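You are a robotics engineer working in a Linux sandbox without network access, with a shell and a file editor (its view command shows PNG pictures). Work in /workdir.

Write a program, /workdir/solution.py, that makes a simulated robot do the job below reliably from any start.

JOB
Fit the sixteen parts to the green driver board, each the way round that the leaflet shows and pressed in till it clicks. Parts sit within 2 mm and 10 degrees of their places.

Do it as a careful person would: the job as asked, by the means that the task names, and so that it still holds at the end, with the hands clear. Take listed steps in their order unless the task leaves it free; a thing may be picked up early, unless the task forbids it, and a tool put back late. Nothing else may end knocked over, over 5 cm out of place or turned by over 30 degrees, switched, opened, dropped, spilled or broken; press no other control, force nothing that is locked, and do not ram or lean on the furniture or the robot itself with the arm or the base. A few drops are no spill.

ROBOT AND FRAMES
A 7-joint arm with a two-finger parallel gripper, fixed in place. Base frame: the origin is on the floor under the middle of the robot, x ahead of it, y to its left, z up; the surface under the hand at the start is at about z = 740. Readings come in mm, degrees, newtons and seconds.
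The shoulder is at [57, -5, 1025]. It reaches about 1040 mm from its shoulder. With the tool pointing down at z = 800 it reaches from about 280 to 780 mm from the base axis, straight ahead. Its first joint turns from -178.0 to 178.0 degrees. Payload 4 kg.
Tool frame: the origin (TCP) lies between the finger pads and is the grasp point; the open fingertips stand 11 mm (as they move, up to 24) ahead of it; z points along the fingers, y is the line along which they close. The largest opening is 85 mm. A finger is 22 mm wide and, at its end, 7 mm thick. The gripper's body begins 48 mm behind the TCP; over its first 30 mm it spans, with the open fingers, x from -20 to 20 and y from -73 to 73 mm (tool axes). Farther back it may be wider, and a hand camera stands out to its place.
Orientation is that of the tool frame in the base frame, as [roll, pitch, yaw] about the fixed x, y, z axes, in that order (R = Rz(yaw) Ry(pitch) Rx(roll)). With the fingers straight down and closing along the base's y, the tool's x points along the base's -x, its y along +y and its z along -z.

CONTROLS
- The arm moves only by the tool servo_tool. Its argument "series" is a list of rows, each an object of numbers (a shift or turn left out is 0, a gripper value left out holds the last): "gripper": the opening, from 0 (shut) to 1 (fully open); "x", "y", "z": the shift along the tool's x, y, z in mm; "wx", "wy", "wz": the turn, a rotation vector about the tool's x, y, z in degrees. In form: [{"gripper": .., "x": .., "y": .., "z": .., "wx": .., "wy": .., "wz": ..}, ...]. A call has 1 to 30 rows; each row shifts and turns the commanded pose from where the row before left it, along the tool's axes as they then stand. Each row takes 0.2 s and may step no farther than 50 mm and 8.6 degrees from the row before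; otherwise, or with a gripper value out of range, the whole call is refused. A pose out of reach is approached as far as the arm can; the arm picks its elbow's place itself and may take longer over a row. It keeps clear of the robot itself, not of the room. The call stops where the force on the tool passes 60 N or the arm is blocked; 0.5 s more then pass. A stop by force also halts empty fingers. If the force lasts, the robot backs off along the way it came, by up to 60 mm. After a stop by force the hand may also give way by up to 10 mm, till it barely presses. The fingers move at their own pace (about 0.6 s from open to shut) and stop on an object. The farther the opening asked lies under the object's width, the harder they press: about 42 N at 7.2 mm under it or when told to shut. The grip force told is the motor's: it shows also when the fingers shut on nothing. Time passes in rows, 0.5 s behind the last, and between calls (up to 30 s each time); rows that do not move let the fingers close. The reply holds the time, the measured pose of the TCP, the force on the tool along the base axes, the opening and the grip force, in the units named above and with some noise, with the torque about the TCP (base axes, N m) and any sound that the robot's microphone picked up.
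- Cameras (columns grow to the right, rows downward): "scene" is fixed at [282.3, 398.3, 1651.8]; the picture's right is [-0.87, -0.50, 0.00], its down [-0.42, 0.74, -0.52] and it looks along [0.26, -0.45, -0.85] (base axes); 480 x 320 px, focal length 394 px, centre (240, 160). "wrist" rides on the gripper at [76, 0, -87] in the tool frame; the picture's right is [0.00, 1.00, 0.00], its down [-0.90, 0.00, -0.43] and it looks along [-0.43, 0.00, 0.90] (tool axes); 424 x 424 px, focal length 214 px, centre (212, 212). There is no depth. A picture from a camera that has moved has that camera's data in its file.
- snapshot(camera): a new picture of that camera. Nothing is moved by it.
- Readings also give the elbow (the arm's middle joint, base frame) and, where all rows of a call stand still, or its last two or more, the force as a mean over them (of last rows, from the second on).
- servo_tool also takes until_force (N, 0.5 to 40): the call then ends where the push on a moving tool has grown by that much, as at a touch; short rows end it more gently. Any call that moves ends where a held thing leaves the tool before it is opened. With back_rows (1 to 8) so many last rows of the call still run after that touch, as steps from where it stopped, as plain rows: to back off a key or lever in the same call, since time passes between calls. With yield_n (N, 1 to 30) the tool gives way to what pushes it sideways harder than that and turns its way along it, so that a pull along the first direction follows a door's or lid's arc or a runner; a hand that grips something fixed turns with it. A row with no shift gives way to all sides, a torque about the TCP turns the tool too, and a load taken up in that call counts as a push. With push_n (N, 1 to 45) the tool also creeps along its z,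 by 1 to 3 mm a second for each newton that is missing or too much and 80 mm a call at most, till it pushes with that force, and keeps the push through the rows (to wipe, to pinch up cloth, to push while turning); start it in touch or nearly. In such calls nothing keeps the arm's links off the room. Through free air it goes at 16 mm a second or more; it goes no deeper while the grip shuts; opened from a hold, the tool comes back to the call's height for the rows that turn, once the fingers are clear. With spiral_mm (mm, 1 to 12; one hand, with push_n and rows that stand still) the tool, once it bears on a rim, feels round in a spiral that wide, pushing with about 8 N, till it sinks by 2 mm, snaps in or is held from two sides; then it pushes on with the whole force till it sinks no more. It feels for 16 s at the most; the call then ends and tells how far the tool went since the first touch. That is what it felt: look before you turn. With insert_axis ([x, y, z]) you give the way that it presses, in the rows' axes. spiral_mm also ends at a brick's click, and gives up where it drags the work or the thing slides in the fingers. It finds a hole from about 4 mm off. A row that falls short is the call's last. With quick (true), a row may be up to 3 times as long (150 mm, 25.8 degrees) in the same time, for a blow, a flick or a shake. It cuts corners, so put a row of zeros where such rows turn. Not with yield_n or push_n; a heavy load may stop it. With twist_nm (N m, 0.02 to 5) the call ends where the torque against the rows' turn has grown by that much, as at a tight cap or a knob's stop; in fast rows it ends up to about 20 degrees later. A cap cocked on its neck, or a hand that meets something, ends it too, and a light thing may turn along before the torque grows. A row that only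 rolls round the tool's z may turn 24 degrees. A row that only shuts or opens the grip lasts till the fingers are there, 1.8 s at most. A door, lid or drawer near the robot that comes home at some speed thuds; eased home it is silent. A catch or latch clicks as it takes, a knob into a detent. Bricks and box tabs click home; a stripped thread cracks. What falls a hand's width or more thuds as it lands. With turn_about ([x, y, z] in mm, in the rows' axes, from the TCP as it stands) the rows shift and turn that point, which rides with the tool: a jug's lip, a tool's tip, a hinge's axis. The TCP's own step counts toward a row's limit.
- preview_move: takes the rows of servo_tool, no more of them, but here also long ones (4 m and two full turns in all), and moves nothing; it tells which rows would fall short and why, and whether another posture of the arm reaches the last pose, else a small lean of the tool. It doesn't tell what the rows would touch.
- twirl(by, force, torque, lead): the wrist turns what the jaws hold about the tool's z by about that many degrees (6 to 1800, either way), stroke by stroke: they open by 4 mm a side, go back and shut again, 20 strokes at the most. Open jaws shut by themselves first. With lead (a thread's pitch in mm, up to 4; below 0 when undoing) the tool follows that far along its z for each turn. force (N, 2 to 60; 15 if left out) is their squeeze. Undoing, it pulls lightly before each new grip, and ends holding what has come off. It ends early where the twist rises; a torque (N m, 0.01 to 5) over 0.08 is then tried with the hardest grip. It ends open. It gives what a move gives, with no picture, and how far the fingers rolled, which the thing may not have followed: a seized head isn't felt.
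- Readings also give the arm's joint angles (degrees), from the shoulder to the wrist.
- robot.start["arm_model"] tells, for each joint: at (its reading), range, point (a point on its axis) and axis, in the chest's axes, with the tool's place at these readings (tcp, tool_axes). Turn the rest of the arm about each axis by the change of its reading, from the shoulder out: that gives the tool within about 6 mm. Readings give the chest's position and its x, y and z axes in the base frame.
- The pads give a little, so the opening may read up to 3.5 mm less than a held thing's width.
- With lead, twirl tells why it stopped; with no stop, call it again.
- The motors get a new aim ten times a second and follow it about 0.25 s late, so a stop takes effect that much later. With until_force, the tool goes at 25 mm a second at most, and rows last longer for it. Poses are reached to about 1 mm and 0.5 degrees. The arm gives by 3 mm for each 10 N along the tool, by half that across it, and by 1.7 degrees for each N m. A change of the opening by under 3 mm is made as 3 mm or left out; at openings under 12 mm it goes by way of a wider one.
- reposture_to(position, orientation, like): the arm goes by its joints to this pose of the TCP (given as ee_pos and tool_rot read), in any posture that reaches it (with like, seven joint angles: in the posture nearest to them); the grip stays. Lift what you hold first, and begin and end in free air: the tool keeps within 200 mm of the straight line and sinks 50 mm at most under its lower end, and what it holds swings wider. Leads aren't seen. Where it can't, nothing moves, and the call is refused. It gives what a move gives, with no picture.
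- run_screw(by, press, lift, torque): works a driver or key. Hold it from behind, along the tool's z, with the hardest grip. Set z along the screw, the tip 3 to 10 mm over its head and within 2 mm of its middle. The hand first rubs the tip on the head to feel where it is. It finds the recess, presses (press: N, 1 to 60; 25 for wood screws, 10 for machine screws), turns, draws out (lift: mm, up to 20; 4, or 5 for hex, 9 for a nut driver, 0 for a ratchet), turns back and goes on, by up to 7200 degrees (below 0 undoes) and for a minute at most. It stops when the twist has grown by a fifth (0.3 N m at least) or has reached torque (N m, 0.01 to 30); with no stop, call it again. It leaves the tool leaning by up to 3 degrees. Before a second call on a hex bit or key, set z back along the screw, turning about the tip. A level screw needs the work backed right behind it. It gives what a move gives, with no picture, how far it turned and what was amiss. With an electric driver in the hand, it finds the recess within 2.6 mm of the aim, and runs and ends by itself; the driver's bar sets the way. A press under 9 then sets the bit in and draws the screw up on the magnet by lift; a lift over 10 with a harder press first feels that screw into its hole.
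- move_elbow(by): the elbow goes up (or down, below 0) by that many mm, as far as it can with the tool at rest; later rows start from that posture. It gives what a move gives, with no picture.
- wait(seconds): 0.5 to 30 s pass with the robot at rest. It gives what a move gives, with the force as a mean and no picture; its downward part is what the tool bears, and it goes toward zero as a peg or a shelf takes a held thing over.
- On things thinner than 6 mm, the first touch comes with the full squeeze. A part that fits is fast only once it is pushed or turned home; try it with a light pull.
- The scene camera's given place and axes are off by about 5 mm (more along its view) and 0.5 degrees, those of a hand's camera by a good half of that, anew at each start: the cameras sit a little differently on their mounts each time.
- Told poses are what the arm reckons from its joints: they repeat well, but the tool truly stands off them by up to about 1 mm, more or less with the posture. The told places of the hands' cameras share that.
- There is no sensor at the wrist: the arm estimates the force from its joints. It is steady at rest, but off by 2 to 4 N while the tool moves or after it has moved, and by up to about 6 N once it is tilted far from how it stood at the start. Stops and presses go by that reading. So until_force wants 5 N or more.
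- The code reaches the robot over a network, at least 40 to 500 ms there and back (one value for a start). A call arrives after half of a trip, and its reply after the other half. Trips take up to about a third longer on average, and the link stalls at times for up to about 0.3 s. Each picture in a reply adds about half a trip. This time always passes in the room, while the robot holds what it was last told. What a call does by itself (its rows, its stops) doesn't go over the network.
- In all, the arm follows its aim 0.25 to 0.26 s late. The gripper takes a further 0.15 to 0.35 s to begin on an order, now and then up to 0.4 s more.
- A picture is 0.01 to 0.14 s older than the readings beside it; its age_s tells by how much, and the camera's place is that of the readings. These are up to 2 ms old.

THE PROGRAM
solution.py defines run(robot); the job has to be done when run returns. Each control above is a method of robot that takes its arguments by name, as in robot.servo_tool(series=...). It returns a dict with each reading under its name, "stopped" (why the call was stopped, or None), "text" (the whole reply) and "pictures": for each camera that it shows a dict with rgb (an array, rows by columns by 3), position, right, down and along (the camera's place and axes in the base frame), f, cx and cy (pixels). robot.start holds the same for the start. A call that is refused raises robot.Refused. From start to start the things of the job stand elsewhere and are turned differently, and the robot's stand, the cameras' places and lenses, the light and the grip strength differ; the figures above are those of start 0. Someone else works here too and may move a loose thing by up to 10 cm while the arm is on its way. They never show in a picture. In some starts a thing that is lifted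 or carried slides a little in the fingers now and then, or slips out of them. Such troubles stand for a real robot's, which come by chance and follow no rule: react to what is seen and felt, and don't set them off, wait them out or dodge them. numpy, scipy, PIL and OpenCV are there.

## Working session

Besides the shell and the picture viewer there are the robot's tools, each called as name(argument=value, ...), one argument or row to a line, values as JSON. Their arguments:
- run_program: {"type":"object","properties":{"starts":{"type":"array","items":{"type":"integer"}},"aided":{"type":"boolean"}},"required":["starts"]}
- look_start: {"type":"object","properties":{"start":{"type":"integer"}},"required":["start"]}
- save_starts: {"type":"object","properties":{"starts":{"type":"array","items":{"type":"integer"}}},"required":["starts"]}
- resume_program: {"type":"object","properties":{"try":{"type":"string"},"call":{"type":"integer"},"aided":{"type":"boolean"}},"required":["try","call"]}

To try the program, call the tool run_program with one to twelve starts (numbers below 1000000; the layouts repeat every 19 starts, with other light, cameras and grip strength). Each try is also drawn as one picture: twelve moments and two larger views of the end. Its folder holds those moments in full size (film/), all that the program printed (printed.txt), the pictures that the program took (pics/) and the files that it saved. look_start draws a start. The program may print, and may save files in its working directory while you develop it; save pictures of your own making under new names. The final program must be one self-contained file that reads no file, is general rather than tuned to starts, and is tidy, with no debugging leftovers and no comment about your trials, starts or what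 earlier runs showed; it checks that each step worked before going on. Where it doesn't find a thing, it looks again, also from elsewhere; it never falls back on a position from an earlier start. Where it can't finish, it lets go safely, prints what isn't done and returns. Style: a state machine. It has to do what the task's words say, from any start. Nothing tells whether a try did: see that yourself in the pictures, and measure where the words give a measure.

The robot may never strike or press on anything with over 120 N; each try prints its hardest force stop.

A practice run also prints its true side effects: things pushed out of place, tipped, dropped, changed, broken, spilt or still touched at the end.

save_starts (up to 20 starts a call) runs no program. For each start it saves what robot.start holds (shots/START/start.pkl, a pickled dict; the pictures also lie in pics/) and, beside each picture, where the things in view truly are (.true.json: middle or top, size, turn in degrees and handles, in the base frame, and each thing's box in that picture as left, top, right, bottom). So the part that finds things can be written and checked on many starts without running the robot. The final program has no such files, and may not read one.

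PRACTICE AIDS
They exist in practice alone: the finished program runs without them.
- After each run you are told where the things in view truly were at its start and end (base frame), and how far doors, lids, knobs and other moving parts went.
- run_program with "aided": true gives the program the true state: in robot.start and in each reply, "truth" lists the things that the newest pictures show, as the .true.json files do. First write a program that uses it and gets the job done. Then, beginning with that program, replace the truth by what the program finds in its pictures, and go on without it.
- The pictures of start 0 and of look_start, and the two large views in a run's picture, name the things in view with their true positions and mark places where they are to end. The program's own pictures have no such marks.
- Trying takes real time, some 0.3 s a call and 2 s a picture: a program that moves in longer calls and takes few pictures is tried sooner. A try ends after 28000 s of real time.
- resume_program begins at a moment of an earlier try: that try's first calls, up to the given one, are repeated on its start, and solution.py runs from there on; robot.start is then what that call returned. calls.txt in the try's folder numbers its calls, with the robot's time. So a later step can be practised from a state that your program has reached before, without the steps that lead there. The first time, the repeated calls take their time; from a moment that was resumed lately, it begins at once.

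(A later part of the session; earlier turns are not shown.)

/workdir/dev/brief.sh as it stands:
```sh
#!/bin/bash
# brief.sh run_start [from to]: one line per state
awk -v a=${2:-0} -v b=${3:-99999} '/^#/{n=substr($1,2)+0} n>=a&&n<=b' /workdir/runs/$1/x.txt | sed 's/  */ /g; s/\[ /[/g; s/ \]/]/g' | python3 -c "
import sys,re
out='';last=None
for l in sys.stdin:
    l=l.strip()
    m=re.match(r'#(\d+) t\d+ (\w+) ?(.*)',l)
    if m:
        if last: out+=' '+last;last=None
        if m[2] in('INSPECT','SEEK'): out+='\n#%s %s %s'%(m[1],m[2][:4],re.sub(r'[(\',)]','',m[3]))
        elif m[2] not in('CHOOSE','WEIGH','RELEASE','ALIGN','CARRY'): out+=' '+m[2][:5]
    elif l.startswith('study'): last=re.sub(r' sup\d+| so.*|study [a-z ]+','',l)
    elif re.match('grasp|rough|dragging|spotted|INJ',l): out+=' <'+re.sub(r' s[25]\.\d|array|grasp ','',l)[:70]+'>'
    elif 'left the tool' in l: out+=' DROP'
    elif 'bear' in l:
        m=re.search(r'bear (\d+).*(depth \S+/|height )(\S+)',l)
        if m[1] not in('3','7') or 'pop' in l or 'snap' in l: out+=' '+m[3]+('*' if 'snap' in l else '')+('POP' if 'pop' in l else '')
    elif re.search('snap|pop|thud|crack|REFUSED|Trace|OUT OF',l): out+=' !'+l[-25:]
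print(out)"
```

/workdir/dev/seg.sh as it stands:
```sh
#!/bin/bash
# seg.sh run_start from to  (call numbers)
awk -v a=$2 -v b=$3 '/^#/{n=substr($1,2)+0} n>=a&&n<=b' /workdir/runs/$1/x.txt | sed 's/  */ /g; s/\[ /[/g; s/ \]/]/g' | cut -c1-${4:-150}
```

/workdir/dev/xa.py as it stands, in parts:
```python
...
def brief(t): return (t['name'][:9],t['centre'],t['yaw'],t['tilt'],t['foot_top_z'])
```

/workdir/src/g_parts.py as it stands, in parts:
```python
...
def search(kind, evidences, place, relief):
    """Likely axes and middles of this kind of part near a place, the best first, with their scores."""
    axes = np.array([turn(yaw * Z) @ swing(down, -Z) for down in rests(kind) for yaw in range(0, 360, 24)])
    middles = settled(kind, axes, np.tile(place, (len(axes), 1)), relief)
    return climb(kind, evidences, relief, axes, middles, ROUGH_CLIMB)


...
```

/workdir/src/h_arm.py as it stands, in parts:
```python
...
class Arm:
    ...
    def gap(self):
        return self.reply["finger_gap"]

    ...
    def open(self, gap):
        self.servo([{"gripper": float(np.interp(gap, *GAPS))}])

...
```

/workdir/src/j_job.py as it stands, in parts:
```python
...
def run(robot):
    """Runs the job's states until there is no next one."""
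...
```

run_program(
  starts=[47,53,55,59,42,62,44,71],
  aided=true,
)

```text
start 47: the program ran to its end; ended at 2506 s after 1412 calls; force stops 0; side effects: none; picture: runs/033_start47/film.png
truly, at the start (base frame, mm): driver board middle [620.0, 142.0, 761.0], turned -14.0 degrees; controller module middle [729.0, 317.0, 759.0], turned 177.0 degrees; pulse timer chip middle [789.0, 414.0, 754.0], turned 124.0 degrees; power module middle [774.0, -38.0, 763.0], turned -9.0 degrees; capacitor middle [520.0, -62.0, 757.0], turned -153.0 degrees; motor driver middle [788.0, 311.0, 759.0], turned 158.0 degrees; terminal plug middle [637.0, 302.0, 757.0], turned 108.0 degrees; motor driver middle [799.0, 545.0, 747.0], turned 61.0 degrees; terminal plug middle [560.0, 504.0, 757.0], turned -85.0 degrees; motor driver middle [516.0, 462.0, 759.0], turned -44.0 degrees; terminal plug middle [617.0, 403.0, 765.0], turned 37.0 degrees; motor driver middle [620.0, 443.0, 765.0], turned 97.0 degrees; terminal plug middle [482.0, 348.0, 750.0], turned 172.0 degrees; relay middle [790.0, 64.0, 765.0], turned -175.0 degrees; red fuse middle [583.0, -9.0, 757.0], turned -57.0 degrees; relay middle [574.0, -215.0, 746.0], turned -122.0 degrees
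truly, at the end (base frame, mm): driver board middle [622.0, 142.0, 761.0], turned -14.0 degrees; controller module middle [552.0, 205.0, 774.0], turned -14.0 degrees; pulse timer chip middle [608.0, 191.0, 773.0], turned -14.0 degrees; power module middle [663.0, 177.0, 777.0], turned -14.0 degrees; capacitor middle [714.0, 166.0, 782.0], turned -13.0 degrees; motor driver middle [532.0, 155.0, 777.0], turned -15.0 degrees; terminal plug middle [520.0, 111.0, 777.0], turned -14.0 degrees; motor driver middle [648.0, 125.0, 777.0], turned -14.0 degrees; terminal plug middle [638.0, 82.0, 776.0], turned -14.0 degrees; motor driver middle [609.0, 135.0, 777.0], turned -14.0 degrees; terminal plug middle [598.0, 92.0, 777.0], turned -14.0 degrees; motor driver middle [571.0, 145.0, 777.0], turned -14.0 degrees; terminal plug middle [560.0, 101.0, 777.0], turned -14.0 degrees; relay middle [695.0, 105.0, 783.0], turned 165.0 degrees; red fuse middle [689.0, 140.0, 776.0], turned 166.0 degrees; relay middle [686.0, 70.0, 783.0], turned -15.0 degrees
The red fuse has left the fingers.
All sixteen parts are fitted.
MB 387 fitted 16 calls 1403 pics 344 real 3049 cpu 169 sim 2506 fails {0: 1, 13: 5}

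start 53: the program ran to its end; ended at 1610 s after 1016 calls; force stops 0; side effects: none; picture: runs/033_start53/film.png
truly, at the start (base frame, mm): driver board middle [585.0, -22.0, 759.0], turned -178.0 degrees; controller module middle [737.0, 121.0, 761.0], turned 157.0 degrees; pulse timer chip middle [831.0, 294.0, 757.0], turned -170.0 degrees; power module middle [779.0, -9.0, 759.0], turned -4.0 degrees; capacitor middle [707.0, -265.0, 763.0], turned 40.0 degrees; motor driver middle [761.0, 60.0, 759.0], turned -139.0 degrees; terminal plug middle [710.0, 273.0, 765.0], turned -157.0 degrees; motor driver middle [912.0, 222.0, 747.0], turned -97.0 degrees; terminal plug middle [631.0, 343.0, 750.0], turned -90.0 degrees; motor driver middle [673.0, 316.0, 759.0], turned -174.0 degrees; terminal plug middle [678.0, 166.0, 765.0], turned 16.0 degrees; motor driver middle [614.0, 280.0, 765.0], turned 110.0 degrees; terminal plug middle [539.0, 214.0, 750.0], turned 80.0 degrees; relay middle [792.0, -126.0, 765.0], turned 63.0 degrees; red fuse middle [690.0, -355.0, 757.0], turned 169.0 degrees; relay middle [617.0, -134.0, 765.0], turned -39.0 degrees
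truly, at the end (base frame, mm): driver board middle [585.0, -23.0, 759.0], turned -178.0 degrees; controller module middle [670.0, -64.0, 774.0], turned -178.0 degrees; pulse timer chip middle [613.0, -66.0, 772.0], turned -177.0 degrees; power module middle [555.0, -68.0, 775.0], turned -178.0 degrees; capacitor middle [503.0, -72.0, 779.0], turned -176.0 degrees; motor driver middle [675.0, -10.0, 777.0], turned -177.0 degrees; terminal plug middle [593.0, 32.0, 775.0], turned -177.0 degrees; motor driver middle [555.0, -14.0, 775.0], turned -178.0 degrees; terminal plug middle [553.0, 31.0, 774.0], turned -178.0 degrees; motor driver middle [595.0, -13.0, 776.0], turned -178.0 degrees; terminal plug middle [673.0, 35.0, 776.0], turned -177.0 degrees; motor driver middle [634.0, -11.0, 776.0], turned -178.0 degrees; terminal plug middle [633.0, 34.0, 776.0], turned -177.0 degrees; relay middle [503.0, 28.0, 780.0], turned 2.0 degrees; red fuse middle [519.0, -39.0, 773.0], turned 2.0 degrees; relay middle [504.0, -8.0, 780.0], turned 2.0 degrees
All sixteen parts are fitted.
MB 386 fitted 16 calls 1010 pics 255 real 2029 cpu 103 sim 1609 fails {7: 1}

start 55: the program ran to its end; ended at 2059 s after 1155 calls; force stops 0; side effects: none; picture: runs/033_start55/film.png
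truly, at the start (base frame, mm): driver board middle [566.0, 36.0, 759.0], turned 0.0 degrees; controller module middle [820.0, 218.0, 756.0], turned 11.0 degrees; pulse timer chip middle [820.0, 374.0, 760.0], turned -149.0 degrees; power module middle [741.0, 224.0, 759.0], turned 110.0 degrees; capacitor middle [573.0, -230.0, 757.0], turned 94.0 degrees; motor driver middle [798.0, 114.0, 759.0], turned 18.0 degrees; terminal plug middle [644.0, 235.0, 759.0], turned 110.0 degrees; motor driver middle [583.0, 223.0, 759.0], turned 169.0 degrees; terminal plug middle [594.0, 417.0, 765.0], turned 15.0 degrees; motor driver middle [632.0, 390.0, 765.0], turned 15.0 degrees; terminal plug middle [664.0, 395.0, 765.0], turned -22.0 degrees; motor driver middle [528.0, 379.0, 750.0], turned 62.0 degrees; terminal plug middle [599.0, 337.0, 765.0], turned -98.0 degrees; relay middle [822.0, -25.0, 765.0], turned -102.0 degrees; relay middle [644.0, 157.0, 765.0], turned -97.0 degrees; yellow fuse middle [686.0, -118.0, 757.0], turned 148.0 degrees
truly, at the end (base frame, mm): driver board middle [566.0, 35.0, 759.0], turned 0.0 degrees; controller module middle [483.0, 79.0, 771.0], turned -1.0 degrees; pulse timer chip middle [540.0, 79.0, 769.0], turned 0.0 degrees; power module middle [598.0, 79.0, 775.0], turned 0.0 degrees; capacitor middle [649.0, 81.0, 781.0], turned 4.0 degrees; motor driver middle [516.0, 25.0, 774.0], turned -1.0 degrees; terminal plug middle [476.0, -19.0, 773.0], turned 0.0 degrees; motor driver middle [476.0, 25.0, 774.0], turned 0.0 degrees; terminal plug middle [596.0, -20.0, 775.0], turned 0.0 degrees; motor driver middle [596.0, 25.0, 776.0], turned -1.0 degrees; terminal plug middle [556.0, -20.0, 775.0], turned 0.0 degrees; motor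 driver middle [556.0, 25.0, 775.0], turned 0.0 degrees; terminal plug middle [516.0, -20.0, 774.0], turned 0.0 degrees; relay middle [646.0, -19.0, 782.0], turned 0.0 degrees; red fuse middle [632.0, 49.0, 775.0], turned 180.0 degrees; relay middle [646.0, 17.0, 782.0], turned 0.0 degrees
The driver has left the fingers.
The plug has left the fingers.
All sixteen parts are fitted.
MB 392 fitted 16 calls 1147 pics 249 real 2508 cpu 137 sim 2058 fails {}

start 59: the program ran to its end; ended at 1695 s after 976 calls; force stops 0; side effects: none; picture: runs/033_start59/film.png
truly, at the start (base frame, mm): driver board middle [504.0, -23.0, 760.0], turned 117.0 degrees; controller module middle [717.0, 104.0, 756.0], turned -38.0 degrees; pulse timer chip middle [676.0, 277.0, 760.0], turned 147.0 degrees; power module middle [679.0, -36.0, 759.0], turned 145.0 degrees; capacitor middle [494.0, -315.0, 749.0], turned -105.0 degrees; motor driver middle [785.0, 104.0, 759.0], turned -50.0 degrees; terminal plug middle [799.0, 210.0, 759.0], turned 130.0 degrees; motor driver middle [782.0, 250.0, 759.0], turned -174.0 degrees; terminal plug middle [582.0, 273.0, 765.0], turned 33.0 degrees; motor driver middle [621.0, 265.0, 765.0], turned -74.0 degrees; terminal plug middle [604.0, 345.0, 746.0], turned 7.0 degrees; motor driver middle [517.0, 206.0, 759.0], turned -123.0 degrees; terminal plug middle [518.0, 248.0, 757.0], turned 28.0 degrees; relay middle [715.0, 50.0, 765.0], turned -103.0 degrees; red fuse middle [568.0, -331.0, 754.0], turned 50.0 degrees; relay middle [730.0, -256.0, 771.0], turned -76.0 degrees
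truly, at the end (base frame, mm): driver board middle [505.0, -23.0, 760.0], turned 117.0 degrees; controller module middle [502.0, -117.0, 772.0], turned 117.0 degrees; pulse timer chip middle [476.0, -66.0, 769.0], turned 117.0 degrees; power module middle [450.0, -14.0, 773.0], turned 117.0 degrees; capacitor middle [424.0, 32.0, 775.0], turned 113.0 degrees; motor driver middle [535.0, -63.0, 778.0], turned 116.0 degrees; terminal plug middle [557.0, -7.0, 781.0], turned 118.0 degrees; motor driver middle [499.0, 9.0, 776.0], turned 116.0 degrees; terminal plug middle [575.0, -43.0, 781.0], turned 117.0 degrees; motor driver middle [517.0, -27.0, 777.0], turned 117.0 degrees; terminal plug middle [539.0, 29.0, 778.0], turned 117.0 degrees; motor driver middle [553.0, -98.0, 779.0], turned 117.0 degrees; terminal plug middle [593.0, -78.0, 782.0], turned 115.0 degrees; relay middle [483.0, 57.0, 780.0], turned 116.0 degrees; red fuse middle [461.0, 30.0, 772.0], turned -63.0 degrees; relay middle [515.0, 73.0, 784.0], turned 117.0 degrees
All sixteen parts are fitted.
MB 394 fitted 16 calls 975 pics 273 real 2201 cpu 98 sim 1694 fails {13: 1}

start 42: the program ran to its end; ended at 1638 s after 1043 calls; force stops 0; side effects: none; picture: runs/033_start42/film.png
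truly, at the start (base frame, mm): driver board middle [539.0, -31.0, 759.0], turned 9.0 degrees; controller module middle [776.0, 132.0, 759.0], turned -130.0 degrees; pulse timer chip middle [781.0, 272.0, 754.0], turned -72.0 degrees; power module middle [785.0, -82.0, 759.0], turned 15.0 degrees; capacitor middle [712.0, -307.0, 763.0], turned -96.0 degrees; motor driver middle [767.0, 11.0, 759.0], turned 7.0 degrees; terminal plug middle [717.0, 226.0, 765.0], turned -134.0 degrees; motor driver middle [556.0, 114.0, 762.0], turned 0.0 degrees; terminal plug middle [480.0, 233.0, 750.0], turned 42.0 degrees; motor driver middle [572.0, 329.0, 750.0], turned -59.0 degrees; terminal plug middle [608.0, 362.0, 750.0], turned -170.0 degrees; motor driver middle [473.0, 157.0, 750.0], turned -74.0 degrees; terminal plug middle [525.0, 274.0, 755.0], turned -96.0 degrees; relay middle [742.0, -161.0, 765.0], turned 37.0 degrees; red fuse middle [602.0, -223.0, 757.0], turned -5.0 degrees; relay middle [528.0, -309.0, 765.0], turned 50.0 degrees
truly, at the end (base frame, mm): driver board middle [540.0, -30.0, 759.0], turned 9.0 degrees; controller module middle [451.0, 0.0, 771.0], turned 9.0 degrees; pulse timer chip middle [507.0, 9.0, 771.0], turned 9.0 degrees; power module middle [565.0, 18.0, 776.0], turned 9.0 degrees; capacitor middle [616.0, 28.0, 781.0], turned 13.0 degrees; motor driver middle [531.0, -42.0, 776.0], turned 8.0 degrees; terminal plug middle [538.0, -86.0, 775.0], turned 9.0 degrees; motor driver middle [452.0, -54.0, 774.0], turned 9.0 degrees; terminal plug middle [459.0, -99.0, 774.0], turned 9.0 degrees; motor driver middle [571.0, -36.0, 776.0], turned 8.0 degrees; terminal plug middle [578.0, -80.0, 776.0], turned 9.0 degrees; motor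 driver middle [492.0, -48.0, 775.0], turned 9.0 degrees; terminal plug middle [498.0, -92.0, 774.0], turned 9.0 degrees; relay middle [622.0, -36.0, 782.0], turned -171.0 degrees; red fuse middle [603.0, -6.0, 775.0], turned -169.0 degrees; relay middle [627.0, -71.0, 783.0], turned -172.0 degrees
All sixteen parts are fitted.
MB 392 fitted 16 calls 1043 pics 257 real 2157 cpu 120 sim 1638 fails {0: 2, 13: 1}

start 62: the program ran to its end; ended at 1618 s after 1114 calls; force stops 0; side effects: none; picture: runs/033_start62/film.png
truly, at the start (base frame, mm): driver board middle [494.0, -11.0, 758.0], turned -159.0 degrees; controller module middle [666.0, 207.0, 762.0], turned 2.0 degrees; pulse timer chip middle [762.0, 300.0, 760.0], turned -41.0 degrees; power module middle [764.0, -93.0, 759.0], turned 44.0 degrees; capacitor middle [773.0, -214.0, 760.0], turned 81.0 degrees; motor driver middle [650.0, 165.0, 759.0], turned 76.0 degrees; terminal plug middle [589.0, 180.0, 765.0], turned 51.0 degrees; motor driver middle [639.0, 399.0, 747.0], turned -34.0 degrees; terminal plug middle [589.0, 211.0, 765.0], turned 92.0 degrees; motor driver middle [524.0, 197.0, 759.0], turned 143.0 degrees; terminal plug middle [474.0, 190.0, 750.0], turned -67.0 degrees; motor driver middle [566.0, 332.0, 765.0], turned -140.0 degrees; terminal plug middle [530.0, 295.0, 759.0], turned 89.0 degrees; relay middle [694.0, -85.0, 765.0], turned 147.0 degrees; red fuse middle [617.0, -230.0, 757.0], turned -157.0 degrees; relay middle [651.0, -303.0, 771.0], turned -80.0 degrees
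truly, at the end (base frame, mm): driver board middle [495.0, -12.0, 758.0], turned -159.0 degrees; controller module middle [588.0, -22.0, 776.0], turned -159.0 degrees; pulse timer chip middle [535.0, -43.0, 772.0], turned -158.0 degrees; power module middle [480.0, -64.0, 773.0], turned -159.0 degrees; capacitor middle [432.0, -85.0, 776.0], turned -163.0 degrees; motor driver middle [537.0, 16.0, 777.0], turned -159.0 degrees; terminal plug middle [521.0, 58.0, 775.0], turned -158.0 degrees; motor driver middle [462.0, -13.0, 773.0], turned -159.0 degrees; terminal plug middle [484.0, 43.0, 773.0], turned -159.0 degrees; motor driver middle [574.0, 30.0, 779.0], turned -160.0 degrees; terminal plug middle [558.0, 72.0, 777.0], turned -158.0 degrees; motor driver middle [500.0, 1.0, 775.0], turned -158.0 degrees; terminal plug middle [446.0, 29.0, 772.0], turned -158.0 degrees; relay middle [413.0, -24.0, 776.0], turned -159.0 degrees; red fuse middle [437.0, -49.0, 770.0], turned 21.0 degrees; relay middle [399.0, 10.0, 775.0], turned -160.0 degrees
All sixteen parts are fitted.
MB 378 fitted 16 calls 1108 pics 285 real 2188 cpu 126 sim 1617 fails {12: 1, 13: 1}

start 44: the program ran to its end; ended at 2311 s after 1467 calls; force stops 0; side effects: none; picture: runs/033_start44/film.png
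truly, at the start (base frame, mm): driver board middle [566.0, 57.0, 760.0], turned 20.0 degrees; controller module middle [771.0, 145.0, 756.0], turned 154.0 degrees; pulse timer chip middle [664.0, 399.0, 745.0], turned 131.0 degrees; power module middle [756.0, 33.0, 759.0], turned 34.0 degrees; capacitor middle [617.0, -91.0, 757.0], turned 85.0 degrees; motor driver middle [842.0, 204.0, 747.0], turned -165.0 degrees; terminal plug middle [661.0, 258.0, 765.0], turned 86.0 degrees; motor driver middle [790.0, 250.0, 759.0], turned -80.0 degrees; terminal plug middle [631.0, 277.0, 765.0], turned 154.0 degrees; motor driver middle [510.0, 200.0, 759.0], turned 86.0 degrees; terminal plug middle [579.0, 351.0, 759.0], turned 76.0 degrees; motor driver middle [532.0, 313.0, 762.0], turned 102.0 degrees; terminal plug middle [521.0, 258.0, 759.0], turned -163.0 degrees; relay middle [676.0, -128.0, 765.0], turned -58.0 degrees; red fuse middle [514.0, -147.0, 751.0], turned 26.0 degrees; relay middle [528.0, -226.0, 765.0], turned -124.0 degrees
truly, at the end (base frame, mm): driver board middle [566.0, 57.0, 760.0], turned 20.0 degrees; controller module middle [473.0, 70.0, 772.0], turned 20.0 degrees; pulse timer chip middle [527.0, 89.0, 771.0], turned 19.0 degrees; power module middle [582.0, 109.0, 777.0], turned 20.0 degrees; capacitor middle [629.0, 128.0, 781.0], turned 14.0 degrees; motor driver middle [598.0, 58.0, 777.0], turned 19.0 degrees; terminal plug middle [500.0, -25.0, 775.0], turned 20.0 degrees; motor driver middle [560.0, 44.0, 776.0], turned 20.0 degrees; terminal plug middle [575.0, 2.0, 775.0], turned 20.0 degrees; motor driver middle [485.0, 17.0, 775.0], turned 19.0 degrees; terminal plug middle [613.0, 15.0, 776.0], turned 20.0 degrees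; motor driver middle [522.0, 31.0, 775.0], turned 20.0 degrees; terminal plug middle [538.0, -12.0, 775.0], turned 21.0 degrees; relay middle [648.0, 67.0, 783.0], turned 20.0 degrees; red fuse middle [624.0, 92.0, 776.0], turned -160.0 degrees; relay middle [660.0, 33.0, 783.0], turned 20.0 degrees
The driver has left the fingers.
The driver has left the fingers.
The yellow fuse has left the fingers.
The yellow fuse has left the fingers.
All sixteen parts are fitted.
MB 388 fitted 16 calls 1462 pics 374 real 2849 cpu 159 sim 2310 fails {5: 1, 7: 2, 12: 1}

start 71: the program ran to its end; ended at 1832 s after 1148 calls; force stops 0; side effects: none; picture: runs/033_start71/film.png
truly, at the start (base frame, mm): driver board middle [579.0, 99.0, 759.0], turned -169.0 degrees; controller module middle [781.0, 151.0, 756.0], turned -169.0 degrees; pulse timer chip middle [814.0, 430.0, 760.0], turned -47.0 degrees; power module middle [770.0, 29.0, 759.0], turned 4.0 degrees; capacitor middle [787.0, -199.0, 763.0], turned 75.0 degrees; motor driver middle [690.0, 258.0, 756.0], turned -116.0 degrees; terminal plug middle [660.0, 283.0, 765.0], turned -167.0 degrees; motor driver middle [728.0, 494.0, 747.0], turned -109.0 degrees; terminal plug middle [573.0, 420.0, 759.0], turned -128.0 degrees; motor driver middle [540.0, 301.0, 750.0], turned 171.0 degrees; terminal plug middle [657.0, 316.0, 765.0], turned 97.0 degrees; motor driver middle [594.0, 292.0, 765.0], turned -122.0 degrees; terminal plug middle [612.0, 338.0, 765.0], turned -15.0 degrees; relay middle [824.0, 102.0, 765.0], turned 84.0 degrees; red fuse middle [707.0, -166.0, 757.0], turned -89.0 degrees; relay middle [666.0, -52.0, 771.0], turned 105.0 degrees
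truly, at the end (base frame, mm): driver board middle [580.0, 99.0, 759.0], turned -169.0 degrees; controller module middle [670.0, 73.0, 774.0], turned -168.0 degrees; pulse timer chip middle [615.0, 61.0, 771.0], turned -169.0 degrees; power module middle [558.0, 50.0, 775.0], turned -169.0 degrees; capacitor middle [507.0, 38.0, 779.0], turned -174.0 degrees; motor driver middle [627.0, 119.0, 776.0], turned -169.0 degrees; terminal plug middle [657.0, 171.0, 776.0], turned -168.0 degrees; motor driver middle [549.0, 103.0, 775.0], turned -169.0 degrees; terminal plug middle [540.0, 147.0, 774.0], turned -168.0 degrees; motor driver middle [588.0, 111.0, 776.0], turned -168.0 degrees; terminal plug middle [618.0, 163.0, 776.0], turned -169.0 degrees; motor driver middle [666.0, 127.0, 777.0], turned -168.0 degrees; terminal plug middle [579.0, 155.0, 775.0], turned -169.0 degrees; relay middle [491.0, 137.0, 780.0], turned -168.0 degrees; red fuse middle [518.0, 72.0, 773.0], turned 11.0 degrees; relay middle [498.0, 101.0, 780.0], turned 11.0 degrees
The driver has left the fingers.
All sixteen parts are fitted.
MB 380 fitted 16 calls 1148 pics 294 real 2289 cpu 112 sim 1832 fails {12: 1}
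```

```bash
cd /workdir; dev/brief.sh 033_start47 | cut -c1-260 | grep -A40 "yellow" ; dev/brief.sh 033_start47 | head -3 | cut -c1-260; echo; dev/brief.sh 033_start44 | cut -c1-260 | grep -v "plug\|relay 1"; echo;  dev/brief.sh 033_start42 | head -5 | cut -c1-260
```

```text
#854 INSP yellow fuse 12 3 [757.2 -173.3 752.] tilt88 mis0.22 lead0.28 PICK <9.7 w18.8 tilt+51> INSER 0.7 1.2 1.3 7.1* VERIF
#895 INSP red fuse 13 3 [583.5 -8.5 758.2] tilt88 mis0.22 lead0.34 PICK <9.7 w18.8 tilt+50> PUT_A
#926 INSP red fuse 13 3 [549. -21.6 751.7] tilt87 mis0.23 lead0.29 PICK <10.7 w18.8 tilt+49> INSER 2.7 2.7 2.7 2.6 2.8 INSER 2.9 2.9 2.9 2.9 VERIF 3 [685.1 126.5 768.6] tilt88 mis0.19 lead0.27
#999 INSP red fuse 13 3 [685.1 126.8 769.1] tilt87 mis0.22 lead0.26 PICK <24.6 w18.8 tilt-9>
#1032 INSP red fuse 13 6 [688.3 126.1 769.] tilt86 mis0.27 lead0.23 PICK <12.1 w18.8 tilt-49> <rough 10.7 w20.0 tilt-20> PUT_A
#1081 INSP red fuse 13 6 [548.5 -15.4 751.8] tilt87 mis0.26 lead0.28 PICK <12.5 w18.8 tilt+57> DROP LOST
#1117 SEEK red fuse 13 <spotted [('red fu', [555, 1, 752])]>
#1126 INSP red fuse 13 3 [554.5 1. 752.] tilt87 mis0.24 lead0.33 PICK <10.1 w18.8 tilt+42> INSER -4.8 -4.8 -4.7 -4.8 INSER -3.5 2.5 2.6 2.6 2.4 VERIF 3 [688.2 125.5 768.9] tilt86 mis0.34 lead0.20
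#1190 INSP red fuse 13 5 [688.3 125.5 769.1] tilt85 mis0.25 lead0.25 PICK <11.9 w18.8 tilt-40> INSER 0.4 2.2 6.6* VERIF
#1240 INSP relay 14 3 [790.8 64.4 765.2] tilt0 mis0.13 lead0.43 PICK <1.3 w12.5 tilt+7> INSER 1.3 3.2 6.2* VERIF
#1282 INSP relay 15 6 [574.6 -214.7 746.4] tilt90 mis0.36 lead0.44 PICK <17.2 w31.7 tilt+7> STAGE
#1322 INSP relay 15 6 [546.8 -36.5 755.8] tilt90 mis0.30 lead0.48 PICK <5.9 w28.4 tilt+45> INSER 0.8 1.8 5.3* VERIF REVIE LEAVE REPOR
 SURVE <spotted [('relay', [574, -214, 746]), ('power ', [775, -38, 765]), ('c>
#62 INSP controller 0 3 [728.6 317.8 759.5] tilt21 mis0.27 lead0.56 PICK <3.5 w18.0 tilt-21> DROP
#91 INSP controller 0 3 [729.8 328.6 759.4] tilt22 mis0.22 lead0.49 PICK <4.2 w18.0 tilt-22> INSER 1.0 2.3 5.8* VERIF

 SURVE <spotted [('relay', [528, -227, 765]), ('power ', [756, 32, 759]), ('co>
#55 INSP controller 0 3 [770.6 145.1 755.7] tilt0 mis0.21 lead0.61 PICK <2.3 w18.0 tilt-7> INSER 1.2 3.5 5.9* VERIF
#97 INSP chip 1 6 [663.5 399.2 745.] tilt179 mis0.24 lead0.04 PICK <39.8 w16.4 tilt-22> STAGE
#141 INSP chip 1 6 [411.6 339.7 745.1] tilt175 mis0.28 lead0.01 PICK <30.1 w16.4 tilt+52> STAGE
#186 INSP chip 1 3 [413.9 336.4 758.3] tilt90 mis0.25 lead0.13 PICK <16.2 w16.4 tilt-45> STAGE
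#216 INSP chip 1 3 [399.9 351.9 745.5] tilt1 mis0.20 lead0.23 PICK <3.5 w35.6 tilt-1> INSER -0.1 2.3 4.5* VERIF
#262 INSP capacitor 2 3 [616.8 -91.5 757.2] tilt89 mis0.19 lead0.18 PICK <5.9 w15.6 tilt+44> INSER -1.1 0.1 0.2 2.5 9.3 VERIF PRESS 3.7 -0.1* VERIF
#317 INSP power module 3 3 [755.9 32.5 758.8] tilt0 mis0.41 lead0.47 PICK <2.0 w20.3 tilt+0> INSER 0.7 1.7 4.5* VERIF
#359 INSP driver 4 6 [509.8 199.7 759.3] tilt0 mis0.47 lead0.87 PICK <1.8 w15.1 tilt+0> INSER 1.0 4.7 4.8 5.1* VERIF
#417 INSP driver 5 6 [531.5 312.9 762.] tilt21 mis0.56 lead0.95 PICK <2.3 w15.1 tilt-14> INSER 1.4 2.7 2.8 2.9 3.1 PUT_A
#489 INSP driver 5 3 [547.4 -120.2 759.1] tilt0 mis0.37 lead0.82 PICK <2.0 w15.1 tilt+0> INSER 4.4 4.6 4.7 4.7 VERIF PRESS 1.9 0.5* VERIF
#549 INSP driver 6 3 [790. 249.5 759.] tilt0 mis0.34 lead0.94 PICK <3.2 w15.1 tilt+14> INSER 2.1 2.4 3.9* VERIF
#591 INSP driver 7 3 [842.2 203.7 747.3] tilt131 mis0.21 lead0.13 PICK <None> <rough 5.4 w28.0 tilt+19> PUT_A DROP LOST
#618 SEEK driver 7 <spotted [('driver', [792, 99, 756])]>
#642 INSP driver 7 3 [791.7 98.1 756.5] tilt131 mis0.30 lead0.32 PICK <38.4 w15.1 tilt-19> STAGE
#674 INSP driver 7 3 [548.9 -122.9 756.7] tilt131 mis0.29 lead0.26 PICK <28.6 w15.1 tilt+26> STAGE
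#706 INSP driver 7 3 [546.6 -121.3 759.7] tilt179 mis0.34 lead0.39 PICK <20.9 w15.1 tilt-37> STAGE
#738 INSP driver 7 4 [548.6 -119.5 759.1] tilt93 mis0.44 lead0.34 PICK <8.8 w15.1 tilt-33> DROP LOST
#772 SEEK driver 7 <spotted [('driver', [590, -70, 755])]>
#792 INSP driver 7 3 [588.3 -70.8 756.1] tilt106 mis0.43 lead0.50 PICK <21.1 w20.1 tilt-46> STAGE
#825 INSP driver 7 6 [569.5 -65.2 759.] tilt0 mis0.49 lead0.76 PICK <2.7 w20.1 tilt+0> INSER 5.1 2.8 2.9 3.0 INSER 4.5 4.8 4.8 4.9 VERIF 3 [597.8 57.8 777.8] tilt0 mis0.39 lead0.95 PRESS 1.6 0.5* VERIF
#1090 INSP yellow fuse 12 3 [831.5 -285.3 742.3] tilt87 mis0.24 lead0.39 PICK <9.8 w18.8 tilt-34> DROP LOST
#1115 SEEK yellow fuse 12 <spotted [('yellow', [722, 104, 750])]>
#1136 INSP yellow fuse 12 6 [720.5 103.6 751.4] tilt88 mis0.32 lead0.32 PICK <11.1 w18.8 tilt-43> ! way there; nothing moved ! way there; nothing moved ! way there; nothing moved ! way there; nothing moved ! way there; nothing moved INSER -0.7 -0.5 0.1 5.3 DRO
#1192 SEEK yellow fuse 12 <spotted [('yellow', [355, 56, 742])]>
#1217 INSP yellow fuse 12 6 [357. 56. 742.5] tilt86 mis0.33 lead0.25 PICK <19.6 w18.8 tilt+3> STAGE
#1262 INSP yellow fuse 12 6 [549.3 -117.7 751.5] tilt88 mis0.33 lead0.26 PICK <9.5 w18.8 tilt+43> INSER 0.1 1.6 3.4 6.6* VERIF
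#1321 INSP red fuse 13 3 [513.3 -146.7 751.5] tilt88 mis0.22 lead0.34 PICK <9.7 w18.8 tilt+43> INSER -1.1 1.1 5.7* VERIF

 SURVE <spotted [('relay', [743, -161, 764]), ('power ', [785, -82, 757]), ('r>
#51 INSP controller 0 3 [775.8 132.2 758.3] tilt23 mis0.33 lead0.71 PICK <7.0 w45.5 tilt-6>
#63 INSP controller 0 <spotted [('contro', [750, 72, 756])]> 2 [766.2 138.9 762.5] tilt77 sup-446 mis0.26 lead0.01
#70 INSP controller 0 3 [751. 72.6 755.2] tilt0 mis0.41 lead0.49 PICK <2.2 w18.0 tilt-7> INSER 1.1 -0.2 0.8 5.4 PUT_A
#117 INSP controller 0 3 [540.7 -184.1 755.7] tilt0 mis0.21 lead0.56 PICK <2.1 w18.0 tilt+0> INSER 1.0 1.8 5.4 5.5 5.5 VERIF PRESS 0.5 -1.5* VERIF
```

```bash
cd /workdir && cat > dev/r1.py <<'E'
import glob,re,collections,subprocess,sys
S=collections.defaultdict(collections.Counter);ex=collections.defaultdict(list)
for d in sorted(sum([glob.glob(f'runs/{b}_start*') for b in sys.argv[1:]],[])):
    r=d.split('/')[1];out=subprocess.run(['dev/brief.sh',r],capture_output=True,text=True).stdout
    for l in out.split('\n'):
        m=re.match(r'#(\d+) INSP ([a-z ]+) (\d+)',l)
        if not m or 'PICK' not in l: continue
        k=m[2].split()[-1];t=l[l.index('PICK'):];t=re.sub(r'<[^>]*>|! way there; nothing moved','',t);t=t.split('REVIE')[0]
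        n=t.count('INSER')
        if not n: o='stage' if 'STAGE' in t and 'DROP' not in t else 'drop' if 'DROP' in t or 'LOST' in t else 'aside' if 'PUT_A' in t else 'drag' if 'DRAG' in t else 'nogrip'
        elif 'VERIF' not in t: o='ins-lost' if 'LOST' in t else 'ins-aside'
        elif ('*' in t.split('VERIF')[0] or 'snap' in t.split('VERIF')[0]) and 'PRESS' not in t: o='click%d'%min(n,2)
        elif '*' in t.split('VERIF',1)[1] or 'snap' in t.split('VERIF',1)[1]: o='pressed'
        elif 'SETTL' in t: o='settled'
        else: o='fell'
        S[k][o]+=1
        if o in('fell','settled','ins-lost') or o=='pressed' and k in('fuse','plug','relay','capacitor'): ex[k,o].append(r+' #'+m[1]+re.sub(' +',' ',t[4:])[:130])
for k,c in S.items(): print(k,dict(c.most_common()))
for k,v in sorted(ex.items()):
    print(k);[print('   ',x) for x in v]
E
python3 dev/r1.py 031 032 033
```

```text
controller {'click1': 21, 'pressed': 3, 'nogrip': 2, 'ins-aside': 2, 'ins-lost': 1, 'drop': 1}
chip {'click1': 16, 'stage': 10, 'pressed': 8, 'ins-lost': 1}
capacitor {'click1': 19, 'stage': 16, 'ins-aside': 4, 'click2': 4, 'aside': 2, 'nogrip': 1, 'drop': 1, 'pressed': 1}
module {'click1': 23, 'nogrip': 1, 'drop': 1, 'fell': 1, 'pressed': 1}
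driver {'stage': 70, 'pressed': 58, 'click1': 38, 'drop': 9, 'aside': 4, 'ins-aside': 2}
plug {'click1': 92, 'stage': 12, 'drop': 8, 'click2': 4, 'aside': 1, 'ins-aside': 1}
fuse {'click1': 47, 'aside': 21, 'stage': 14, 'ins-aside': 4, 'drop': 3, 'fell': 3, 'ins-lost': 2, 'click2': 1, 'nogrip': 1}
relay {'click1': 47, 'aside': 4, 'stage': 4, 'drop': 2, 'click2': 1, 'fell': 1}
('capacitor', 'pressed')
    033_start44 #262 INSER -1.1 0.1 0.2 2.5 9.3 VERIF PRESS 3.7 -0.1* VERIF
('chip', 'ins-lost')
    031_start6 #265 DROP INSER -3.3 -3.0 -2.8 -2.6 LOST
('controller', 'ins-lost')
    031_start6 #66 INSER -1.2 0.0* LOST
('fuse', 'fell')
    032_start40 #1155 INSER -1.6 -1.5 -0.6 -0.6 INSER -1.0 5.0 5.5 5.5 5.7 VERIF 3 [460.6 59. 764.3] tilt84 mis0.59 lead0.18
    033_start47 #926 INSER 2.7 2.7 2.7 2.6 2.8 INSER 2.9 2.9 2.9 2.9 VERIF 3 [685.1 126.5 768.6] tilt88 mis0.19 lead0.27
    033_start47 #1126 INSER -4.8 -4.8 -4.7 -4.8 INSER -3.5 2.5 2.6 2.6 2.4 VERIF 3 [688.2 125.5 768.9] tilt86 mis0.34 lead0.20
('fuse', 'ins-lost')
    031_start11 #940 INSER -2.6 -2.6 -2.3 0.8 1.8 DROP PUT_A LOST
    033_start44 #1136 INSER -0.7 -0.5 0.1 5.3 DROP PUT_A LOST
('module', 'fell')
    032_start18 #302 INSER 0.7 1.3 1.8 4.9 5.0 VERIF PRESS 7.8 VERIF 3 [478.4 95.9 777.6] tilt8 mis0.29 lead0.66
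('relay', 'fell')
    031_start4 #2282 INSER 1.2 1.7 1.7 2.9 7.3 VERIF 3 [620.1 -34.7 784.4] tilt14 mis0.22 lead0.29
```

```bash
cd /workdir && dev/seg.sh 033_start47 935 999 150 | grep -v "study\|local"; echo; dev/seg.sh 033_start47 1135 1190 150 | grep -v "study\|local"; cat dev/c1.py
```

```text
#936 t1658 PICK 
 grasp 10.7 w18.8 s5.0 tilt+49
 #939 seen [0.2 -0.6 -0.] sup555 mis0.15
 at grip: planned gap 0.2 now 0.2 sunk 0.5/0.4
 grip ask17.3 gap19.8 f6.2
 grip ask0.0 gap19.8 f36.1
#946 t1679 WEIGH 
 #947 hand [1.3 0.6 -0.7] [-1. 0.1 0.5] gap 19.8
#947 t1679 CARRY 
 #950 hand [0.9 1. 1.1] [-3. 0.1 2.4] gap 19.8
 offset [-1.6 1.2 28.7] [0. 2.7 0.1]
#950 t1687 ALIGN 
 #952 hand [0.1 0.7 0.1] [-1.3 -0.1 0.7] gap 19.8
 offset [1.1 -0.1 6.] [0.1 -2.4 0.4]
 #954 hand [-0.1 0.6 -0.1] [-0.4 -0.2 -0.3] gap 19.8
 offset [0.2 -0.2 5.] [0.5 -1.6 0.]
#958 t1698 INSERT 
 #960 bear 5 [-0.8 -1.9] depth 2.6/2.7 [0. 0. 0.1] F [0.5 -4.7 5.5] g19.8 
 #961 bear 11 [-0.7 -1.9] depth 2.6/2.7 [0.3 -0.2 -0.] F [1. -5.2 10.5] g19.8 
 #962 bear 17 [-0.6 -1.8] depth 2.6/2.7 [0.6 -0.4 0.] F [-0.8 -6.5 17.2] g19.8 
 #963 bear 24 [-0.5 -1.7] depth 2.5/2.6 [1.3 -0.8 0.1] F [-1.2 -5.6 24.5] g19.8 
 #964 bear 31 [-0.4 -2.1] depth 2.7/2.8 [1.7 -1.1 -0.] F [-1.7 -6.3 31.2] g19.8 
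 #965 bear 7 [-0.4 -1.8] depth 2.6/2.7 [0.3 -0.1 0.] F [-0.3 -6. 7.4] g19.8 
 #969 hand [-0. 0.5 0.] [-0.4 -2.1 0.1] gap 19.8
 offset [-0.2 -0.5 5.9] [2.2 0.2 -0.4]
#969 t1722 ALIGN 
 #971 hand [0.9 0.3 1.1] [-2.3 0.1 3.2] gap 19.8
 offset [-0.8 -2.2 3.3] [-2.3 3.2 -1.1]
 #973 hand [-0.2 0.7 -0.3] [-0.9 -2.4 0.4] gap 19.8
 offset [-1. -1.1 5.8] [2.2 -2.4 1.3]
 #975 hand [2. 0.8 2.] [-3.1 3.6 3.] gap 19.8
 offset [-0.7 -2.9 1.3] [-6.1 3.1 -1.]
 #977 hand [1.1 0.9 1.1] [-3. -0.2 2.4] gap 19.8
 offset [0.1 -1.1 5.7] [3.5 -0.2 0.3]
#980 t1735 INSERT 
 #982 bear 5 [-0.4 -2.5] depth 4.5/2.9 [0.8 -0.3 -0.2] F [0.1 -4.9 5.1] g19.8 
 #983 bear 17 [-0.3 -2.4] depth 4.5/2.9 [1.7 -0.9 -0.3] F [0.8 -5.1 16.4] g19.8 
 #984 bear 24 [-0.2 -2.4] depth 4.5/2.9 [2.1 -1.2 -0.3] F [-0.1 -6.5 24.1] g19.8 
 #985 bear 31 [0.1 -2.3] depth 4.5/2.9 [2.6 -1.6 -0.3] F [0.3 -5.9 31.6] g19.8 
 #986 bear 7 [0. -2.3] depth 4.5/2.9 [1.1 -0.5 -0.2] F [1.4 -4.3 6.8] g19.8 
#986 t1751 RELEASE 
#990 t1758 VERIFY 
 #992 seen [-1. 1.7 -2.8] [13.8 -0.4 -0.6] sup-542 mis0.44
#999 t1768 INSPECT ('red fuse', 13)
 cannot [741.8 157.1 820.6] -29 [-18. 69.9 -69.1 82.8 -87.6 -54.4 -76.] -> [772.1 142.8 813.1] -14 row 12, 13, 14, 15, 16, 17, 18, 19, 20, 21, 22, 23,

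#1135 t2006 PICK 
 grasp 10.1 w18.8 s5.0 tilt+42
 #1139 seen [0.3 -0.1 0.] sup633 mis0.20
 at grip: planned gap -0.1 now 0.3 sunk 0.9/0.9
 grip ask17.3 gap19.8 f5.6
 grip ask0.0 gap19.8 f36.8
#1146 t2024 WEIGH 
 #1147 hand [1.2 0.3 -0.4] [0.2 0.5 -0.7] gap 19.8
#1147 t2024 CARRY 
 #1150 hand [0.9 0.8 0.8] [-1.5 -0.3 0.7] gap 19.8
 offset [-0.3 -1.7 29.6] [-0.7 -2. 0.1]
#1150 t2031 ALIGN 
 #1152 hand [1.1 1.1 1.1] [-2. 0.2 0.8] gap 19.8
 offset [-0.4 0.6 4.3] [0.4 -0.7 -0.2]
#1156 t2040 INSERT 
 #1158 bear 5 [-0.3 0.3] depth -3.2/-4.8 [0.3 -0.6 0.4] F [-0.1 -3. 5.7] g19.8 
 #1159 bear 11 [-0.3 0.2] depth -3.2/-4.8 [-0. -0.3 0.4] F [1.3 -3.4 10.8] g19.8 
 #1160 bear 17 [-0.4 0.1] depth -3.1/-4.7 [-0.3 -0.1 0.4] F [0. -4.1 17.7] g19.8 
 #1161 bear 24 [-0.4 -0.1] depth -3.1/-4.8 [-0.6 0.1 0.4] F [-0.3 -5. 23.6] g19.8 
 #1162 bear 7 [-0.6 -0.2] depth -3.1/-4.7 [0.2 -0.4 0.2] F [2.7 -0.8 6.5] g19.8 
 #1166 hand [0.8 1. 0.9] [-1.7 -1.7 0.5] gap 19.8
 offset [0.9 -0.2 11.7] [-1.4 -0.6 0.4]
#1166 t2061 ALIGN 
 #1168 hand [0.9 1. 1.] [-2. 0. 1.4] gap 19.8
 offset [0. 2. 4.5] [1.8 -0.7 -0.4]
#1169 t2065 INSERT 
 #1171 bear 5 [-0.3 2.1] depth -2.1/-3.5 [1. -0.5 -1.] F [2.2 -2.1 4.9] g19.8 
 #1172 bear 11 [-0.4 3.7] depth 3.9/2.5 [1.1 -0.4 -1.] F [2.5 -4.4 5.2] g19.8 
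 #1173 bear 17 [-0.6 3.4] depth 4.0/2.6 [0.6 -0.2 -0.9] F [-0.1 -6.4 16.8] g19.8 
 #1174 bear 24 [-0.7 3.3] depth 4.0/2.6 [0.1 0.2 -0.8] F [0.2 -6.7 24.7] g19.8 
 #1175 bear 31 [-0.4 3.2] depth 3.8/2.4 [-0.2 0.3 -0.7] F [0.4 -6.5 31.4] g19.8 
 #1176 bear 7 [-0.8 3.6] depth 4.0/2.6 [1. -0.5 -0.8] F [1.1 -3.5 7.2] g19.8 
#1176 t2086 RELEASE 
#1180 t2092 VERIFY 
 #1183 seen [0.6 -2.2 -3.7] [-8.6 1.6 -2.9] sup-572 mis0.40
#1190 t2103 INSPECT ('red fuse', 13)
exec(open('dev/lib.py').read())
import re
kind=sys.argv[1]
for d in sorted(sum((glob.glob('runs/%s*'%p) for p in sys.argv[2:]),[])):
    R=Run(d[5:]);txt=open(R.d+'/x.txt').read();segs=[(int(m[1]),m[2],m.start()) for m in re.finditer(r'^#(\d+) t\d+ (\w+)',txt,re.M)]
    offs=[e for e in R.EV if e[0]=='offset' and e[2]==kind]
    for i,(a,name,pos) in enumerate(segs):
        if name!='INSERT': continue
        o=[e for e in offs if a-8<=e[1]<=a]
        if not o: continue
        e=o[-1];n=e[1];h=R.get('hand',n)
        if not h: continue
        est=Pose(*h[0][3]);tool=Pose(*e[6]);grip=tool@Pose(*h[0][4]);T=R.truth(n,kind);B=R.truth(n,'driver board');mid=est@SHAPES[kind].middle
        T=[t for t in T if np.linalg.norm(np.array(t['centre'])-mid)<12]
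        if not T: print(d[5:],n,'no truth');continue
        t=T[0];yaw=lambda p:math.degrees(math.atan2(p.R[1,0],p.R[0,0]));per=180 if len(twins(kind))>1 else 360;w=lambda x:(x+per/2)%per-per/2
        body=txt[pos:segs[i+1][2]];dep=re.findall(r'depth \S+/(\S+)',body)
        S=Pose(*e[5]);dd=S.R.T@(np.array(t['centre'])-mid);dg=S.R.T@(np.array(t['centre'])-grip@SHAPES[kind].middle)
        print(d[6:8]+'_'+d[14:],n,'t%+d'%(angle_between(tool.R[:,2],-Z)*np.sign(tool.R[2,0]+1e-6)),'yaw err now %+.0f first %+.0f'%(w(t['yaw']-yaw(est)),w(t['yaw']-yaw(grip))),'tilt',t.get('tilt',0),'d',dd.round(1),dg.round(1),' '.join(dep[:-1]),'*'*('snap' in body))
```

```bash
cd /workdir && cat > dev/r2.py <<'E'
import glob,re,sys
for d in sorted(sum([glob.glob(f'runs/{b}_start*') for b in sys.argv[1:]],[])):
    t=open(d+'/x.txt').read();o=[]
    for seg in re.split(r'(?=#\d+ t\d+ INSPECT)',t):
        m=re.match(r"#(\d+) t\d+ INSPECT \('(\w+) fuse",seg)
        if not m or 'INSERT' not in seg: continue
        g=re.search(r'grasp \S+ w(\S+) s\S+ tilt(\S+)',seg);gaps=re.findall(r'grip ask0.0 gap(\S+)',seg);w=re.search(r'WEIGH.*?\n.*?hand (\[.*?\]) (\[.*?\])',seg,re.S)
        first=re.search(r'bear 5 .*depth (\S+)',seg)
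        o.append('%s%s w%s t%s g%s %s n%d%s'%(m[2][0],m[1],g[1][:2],g[2],gaps[0],first[1],seg.count('INSERT'),'*' if 'snap' in seg else ' FAIL'))
    print(d[6:8]+'_'+d[14:],' | '.join(o))
E
python3 dev/r2.py 031 032 033
```

```text
31_10 y732 w18 t+50 g19.2 -0.5/0.1 n1* | r825 w18 t+49 g19.6 -0.1/-1.0 n1*
31_11 y940 w18 t-43 g19.9 0.1/-2.6 n1 FAIL | y1088 w18 t-44 g19.1 -2.0/-2.4 n1* | r1179 w18 t-42 g19.5 -0.3/-0.6 n1*
31_13 y1077 w18 t+51 g19.6 1.0/-0.2 n1* | r1157 w18 t+49 g19.2 0.4/0.6 n1*
31_16 y649 w18 t-34 g19.2 -0.4/-0.7 n1* | r701 w18 t+42 g19.7 -1.0/-0.9 n1*
31_4 y2185 w18 t+34 g19.2 1.5/0.8 n1* | r2233 w18 t-42 g19.5 3.9/1.2 n1*
31_6 y1081 w18 t-35 g19.4 1.7/2.0 n1* | r1127 w18 t-42 g19.4 -0.7/-0.8 n1*
31_7 y1111 w18 t-49 g19.6 0.6/-0.5 n1* | r1288 w18 t-43 g19.6 0.9/-0.4 n1*
31_8 y814 w18 t+50 g19.6 -1.5/-3.4 n4 FAIL | y965 w18 t+51 g19.2 -1.0/-1.4 n1* | r1024 w18 t-28 g19.2 -1.1/-2.7 n1*
32_18 y880 w18 t+42 g19.6 -0.1/-1.4 n1* | r965 w18 t-34 g19.2 -0.8/-1.6 n1*
32_38 y692 w18 t+57 g19.2 -0.7/-0.1 n1* | r831 w18 t+57 g19.2 -0.3/0.3 n1*
32_39 y761 w18 t+58 g19.2 -1.5/-1.8 n1* | r811 w18 t+56 g19.2 -0.7/-1.7 n1*
32_40 y1155 w18 t+50 g20.0 -0.1/-1.6 n2 FAIL | y1234 w18 t+53 g19.2 -0.6/0.3 n1* | r1327 w18 t-33 g19.2 -1.9/-1.8 n1*
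32_41 y856 w4. t+58 g5.7 -0.4/0.6 n1* | r902 w18 t+43 g19.5 -1.7/-4.4 n4 FAIL | r1018 w18 t+34 g19.5 0.1/-0.7 n1*
32_43 y936 w18 t+35 g19.2 0.2/0.2 n1* | r981 w18 t+50 g19.6 1.0/-0.1 n1*
32_50 y1033 w18 t+50 g19.5 -0.2/-0.1 n1* | r1115 w18 t+49 g19.1 -0.4/-0.3 n1*
32_52 y1129 w18 t+42 g19.6 0.4/0.2 n1* | r1215 w18 t+57 g19.6 0.6/-0.1 n1*
33_42 y765 w18 t-34 g19.5 3.1/-0.4 n1* | r859 w18 t+41 g19.8 -0.4/-2.2 n3*
33_44 y1136 w18 t-43 g19.6 -0.3/-0.7 n1 FAIL | y1262 w18 t+43 g19.2 0.2/0.1 n1* | r1321 w18 t+43 g19.6 -0.6/-1.1 n1*
33_47 y854 w18 t+51 g19.8 1.1/0.7 n1* | r926 w18 t+49 g19.8 2.6/2.7 n2 FAIL | r1126 w18 t+42 g19.8 -3.2/-4.8 n2 FAIL | r1190 w18 t-40 g19.4 -0.8/0.4 n1*
33_53 y803 w18 t-27 g19.2 1.0/1.4 n1* | r856 w18 t+47 g19.2 0.3/0.9 n1*
33_55 y938 w18 t-27 g19.5 1.4/0.1 n1* | r989 w18 t+51 g20.0 0.2/-0.8 n1*
33_59 y713 w18 t+50 g19.5 -0.6/-0.8 n1* | r812 w18 t-34 g19.2 -1.4/-0.6 n1*
33_62 y737 w18 t+36 g19.1 1.0/1.3 n1* | r793 w18 t+50 g19.9 3.6/2.5 n1 FAIL | r847 w18 t-34 g19.5 0.9/-0.8 n1*
33_71 y898 w18 t+35 g20.0 -0.2/-1.7 n1 FAIL | y958 w18 t+51 g19.2 0.7/1.1 n1* | r1002 w18 t+51 g19.6 1.0/0.4 n1*
```

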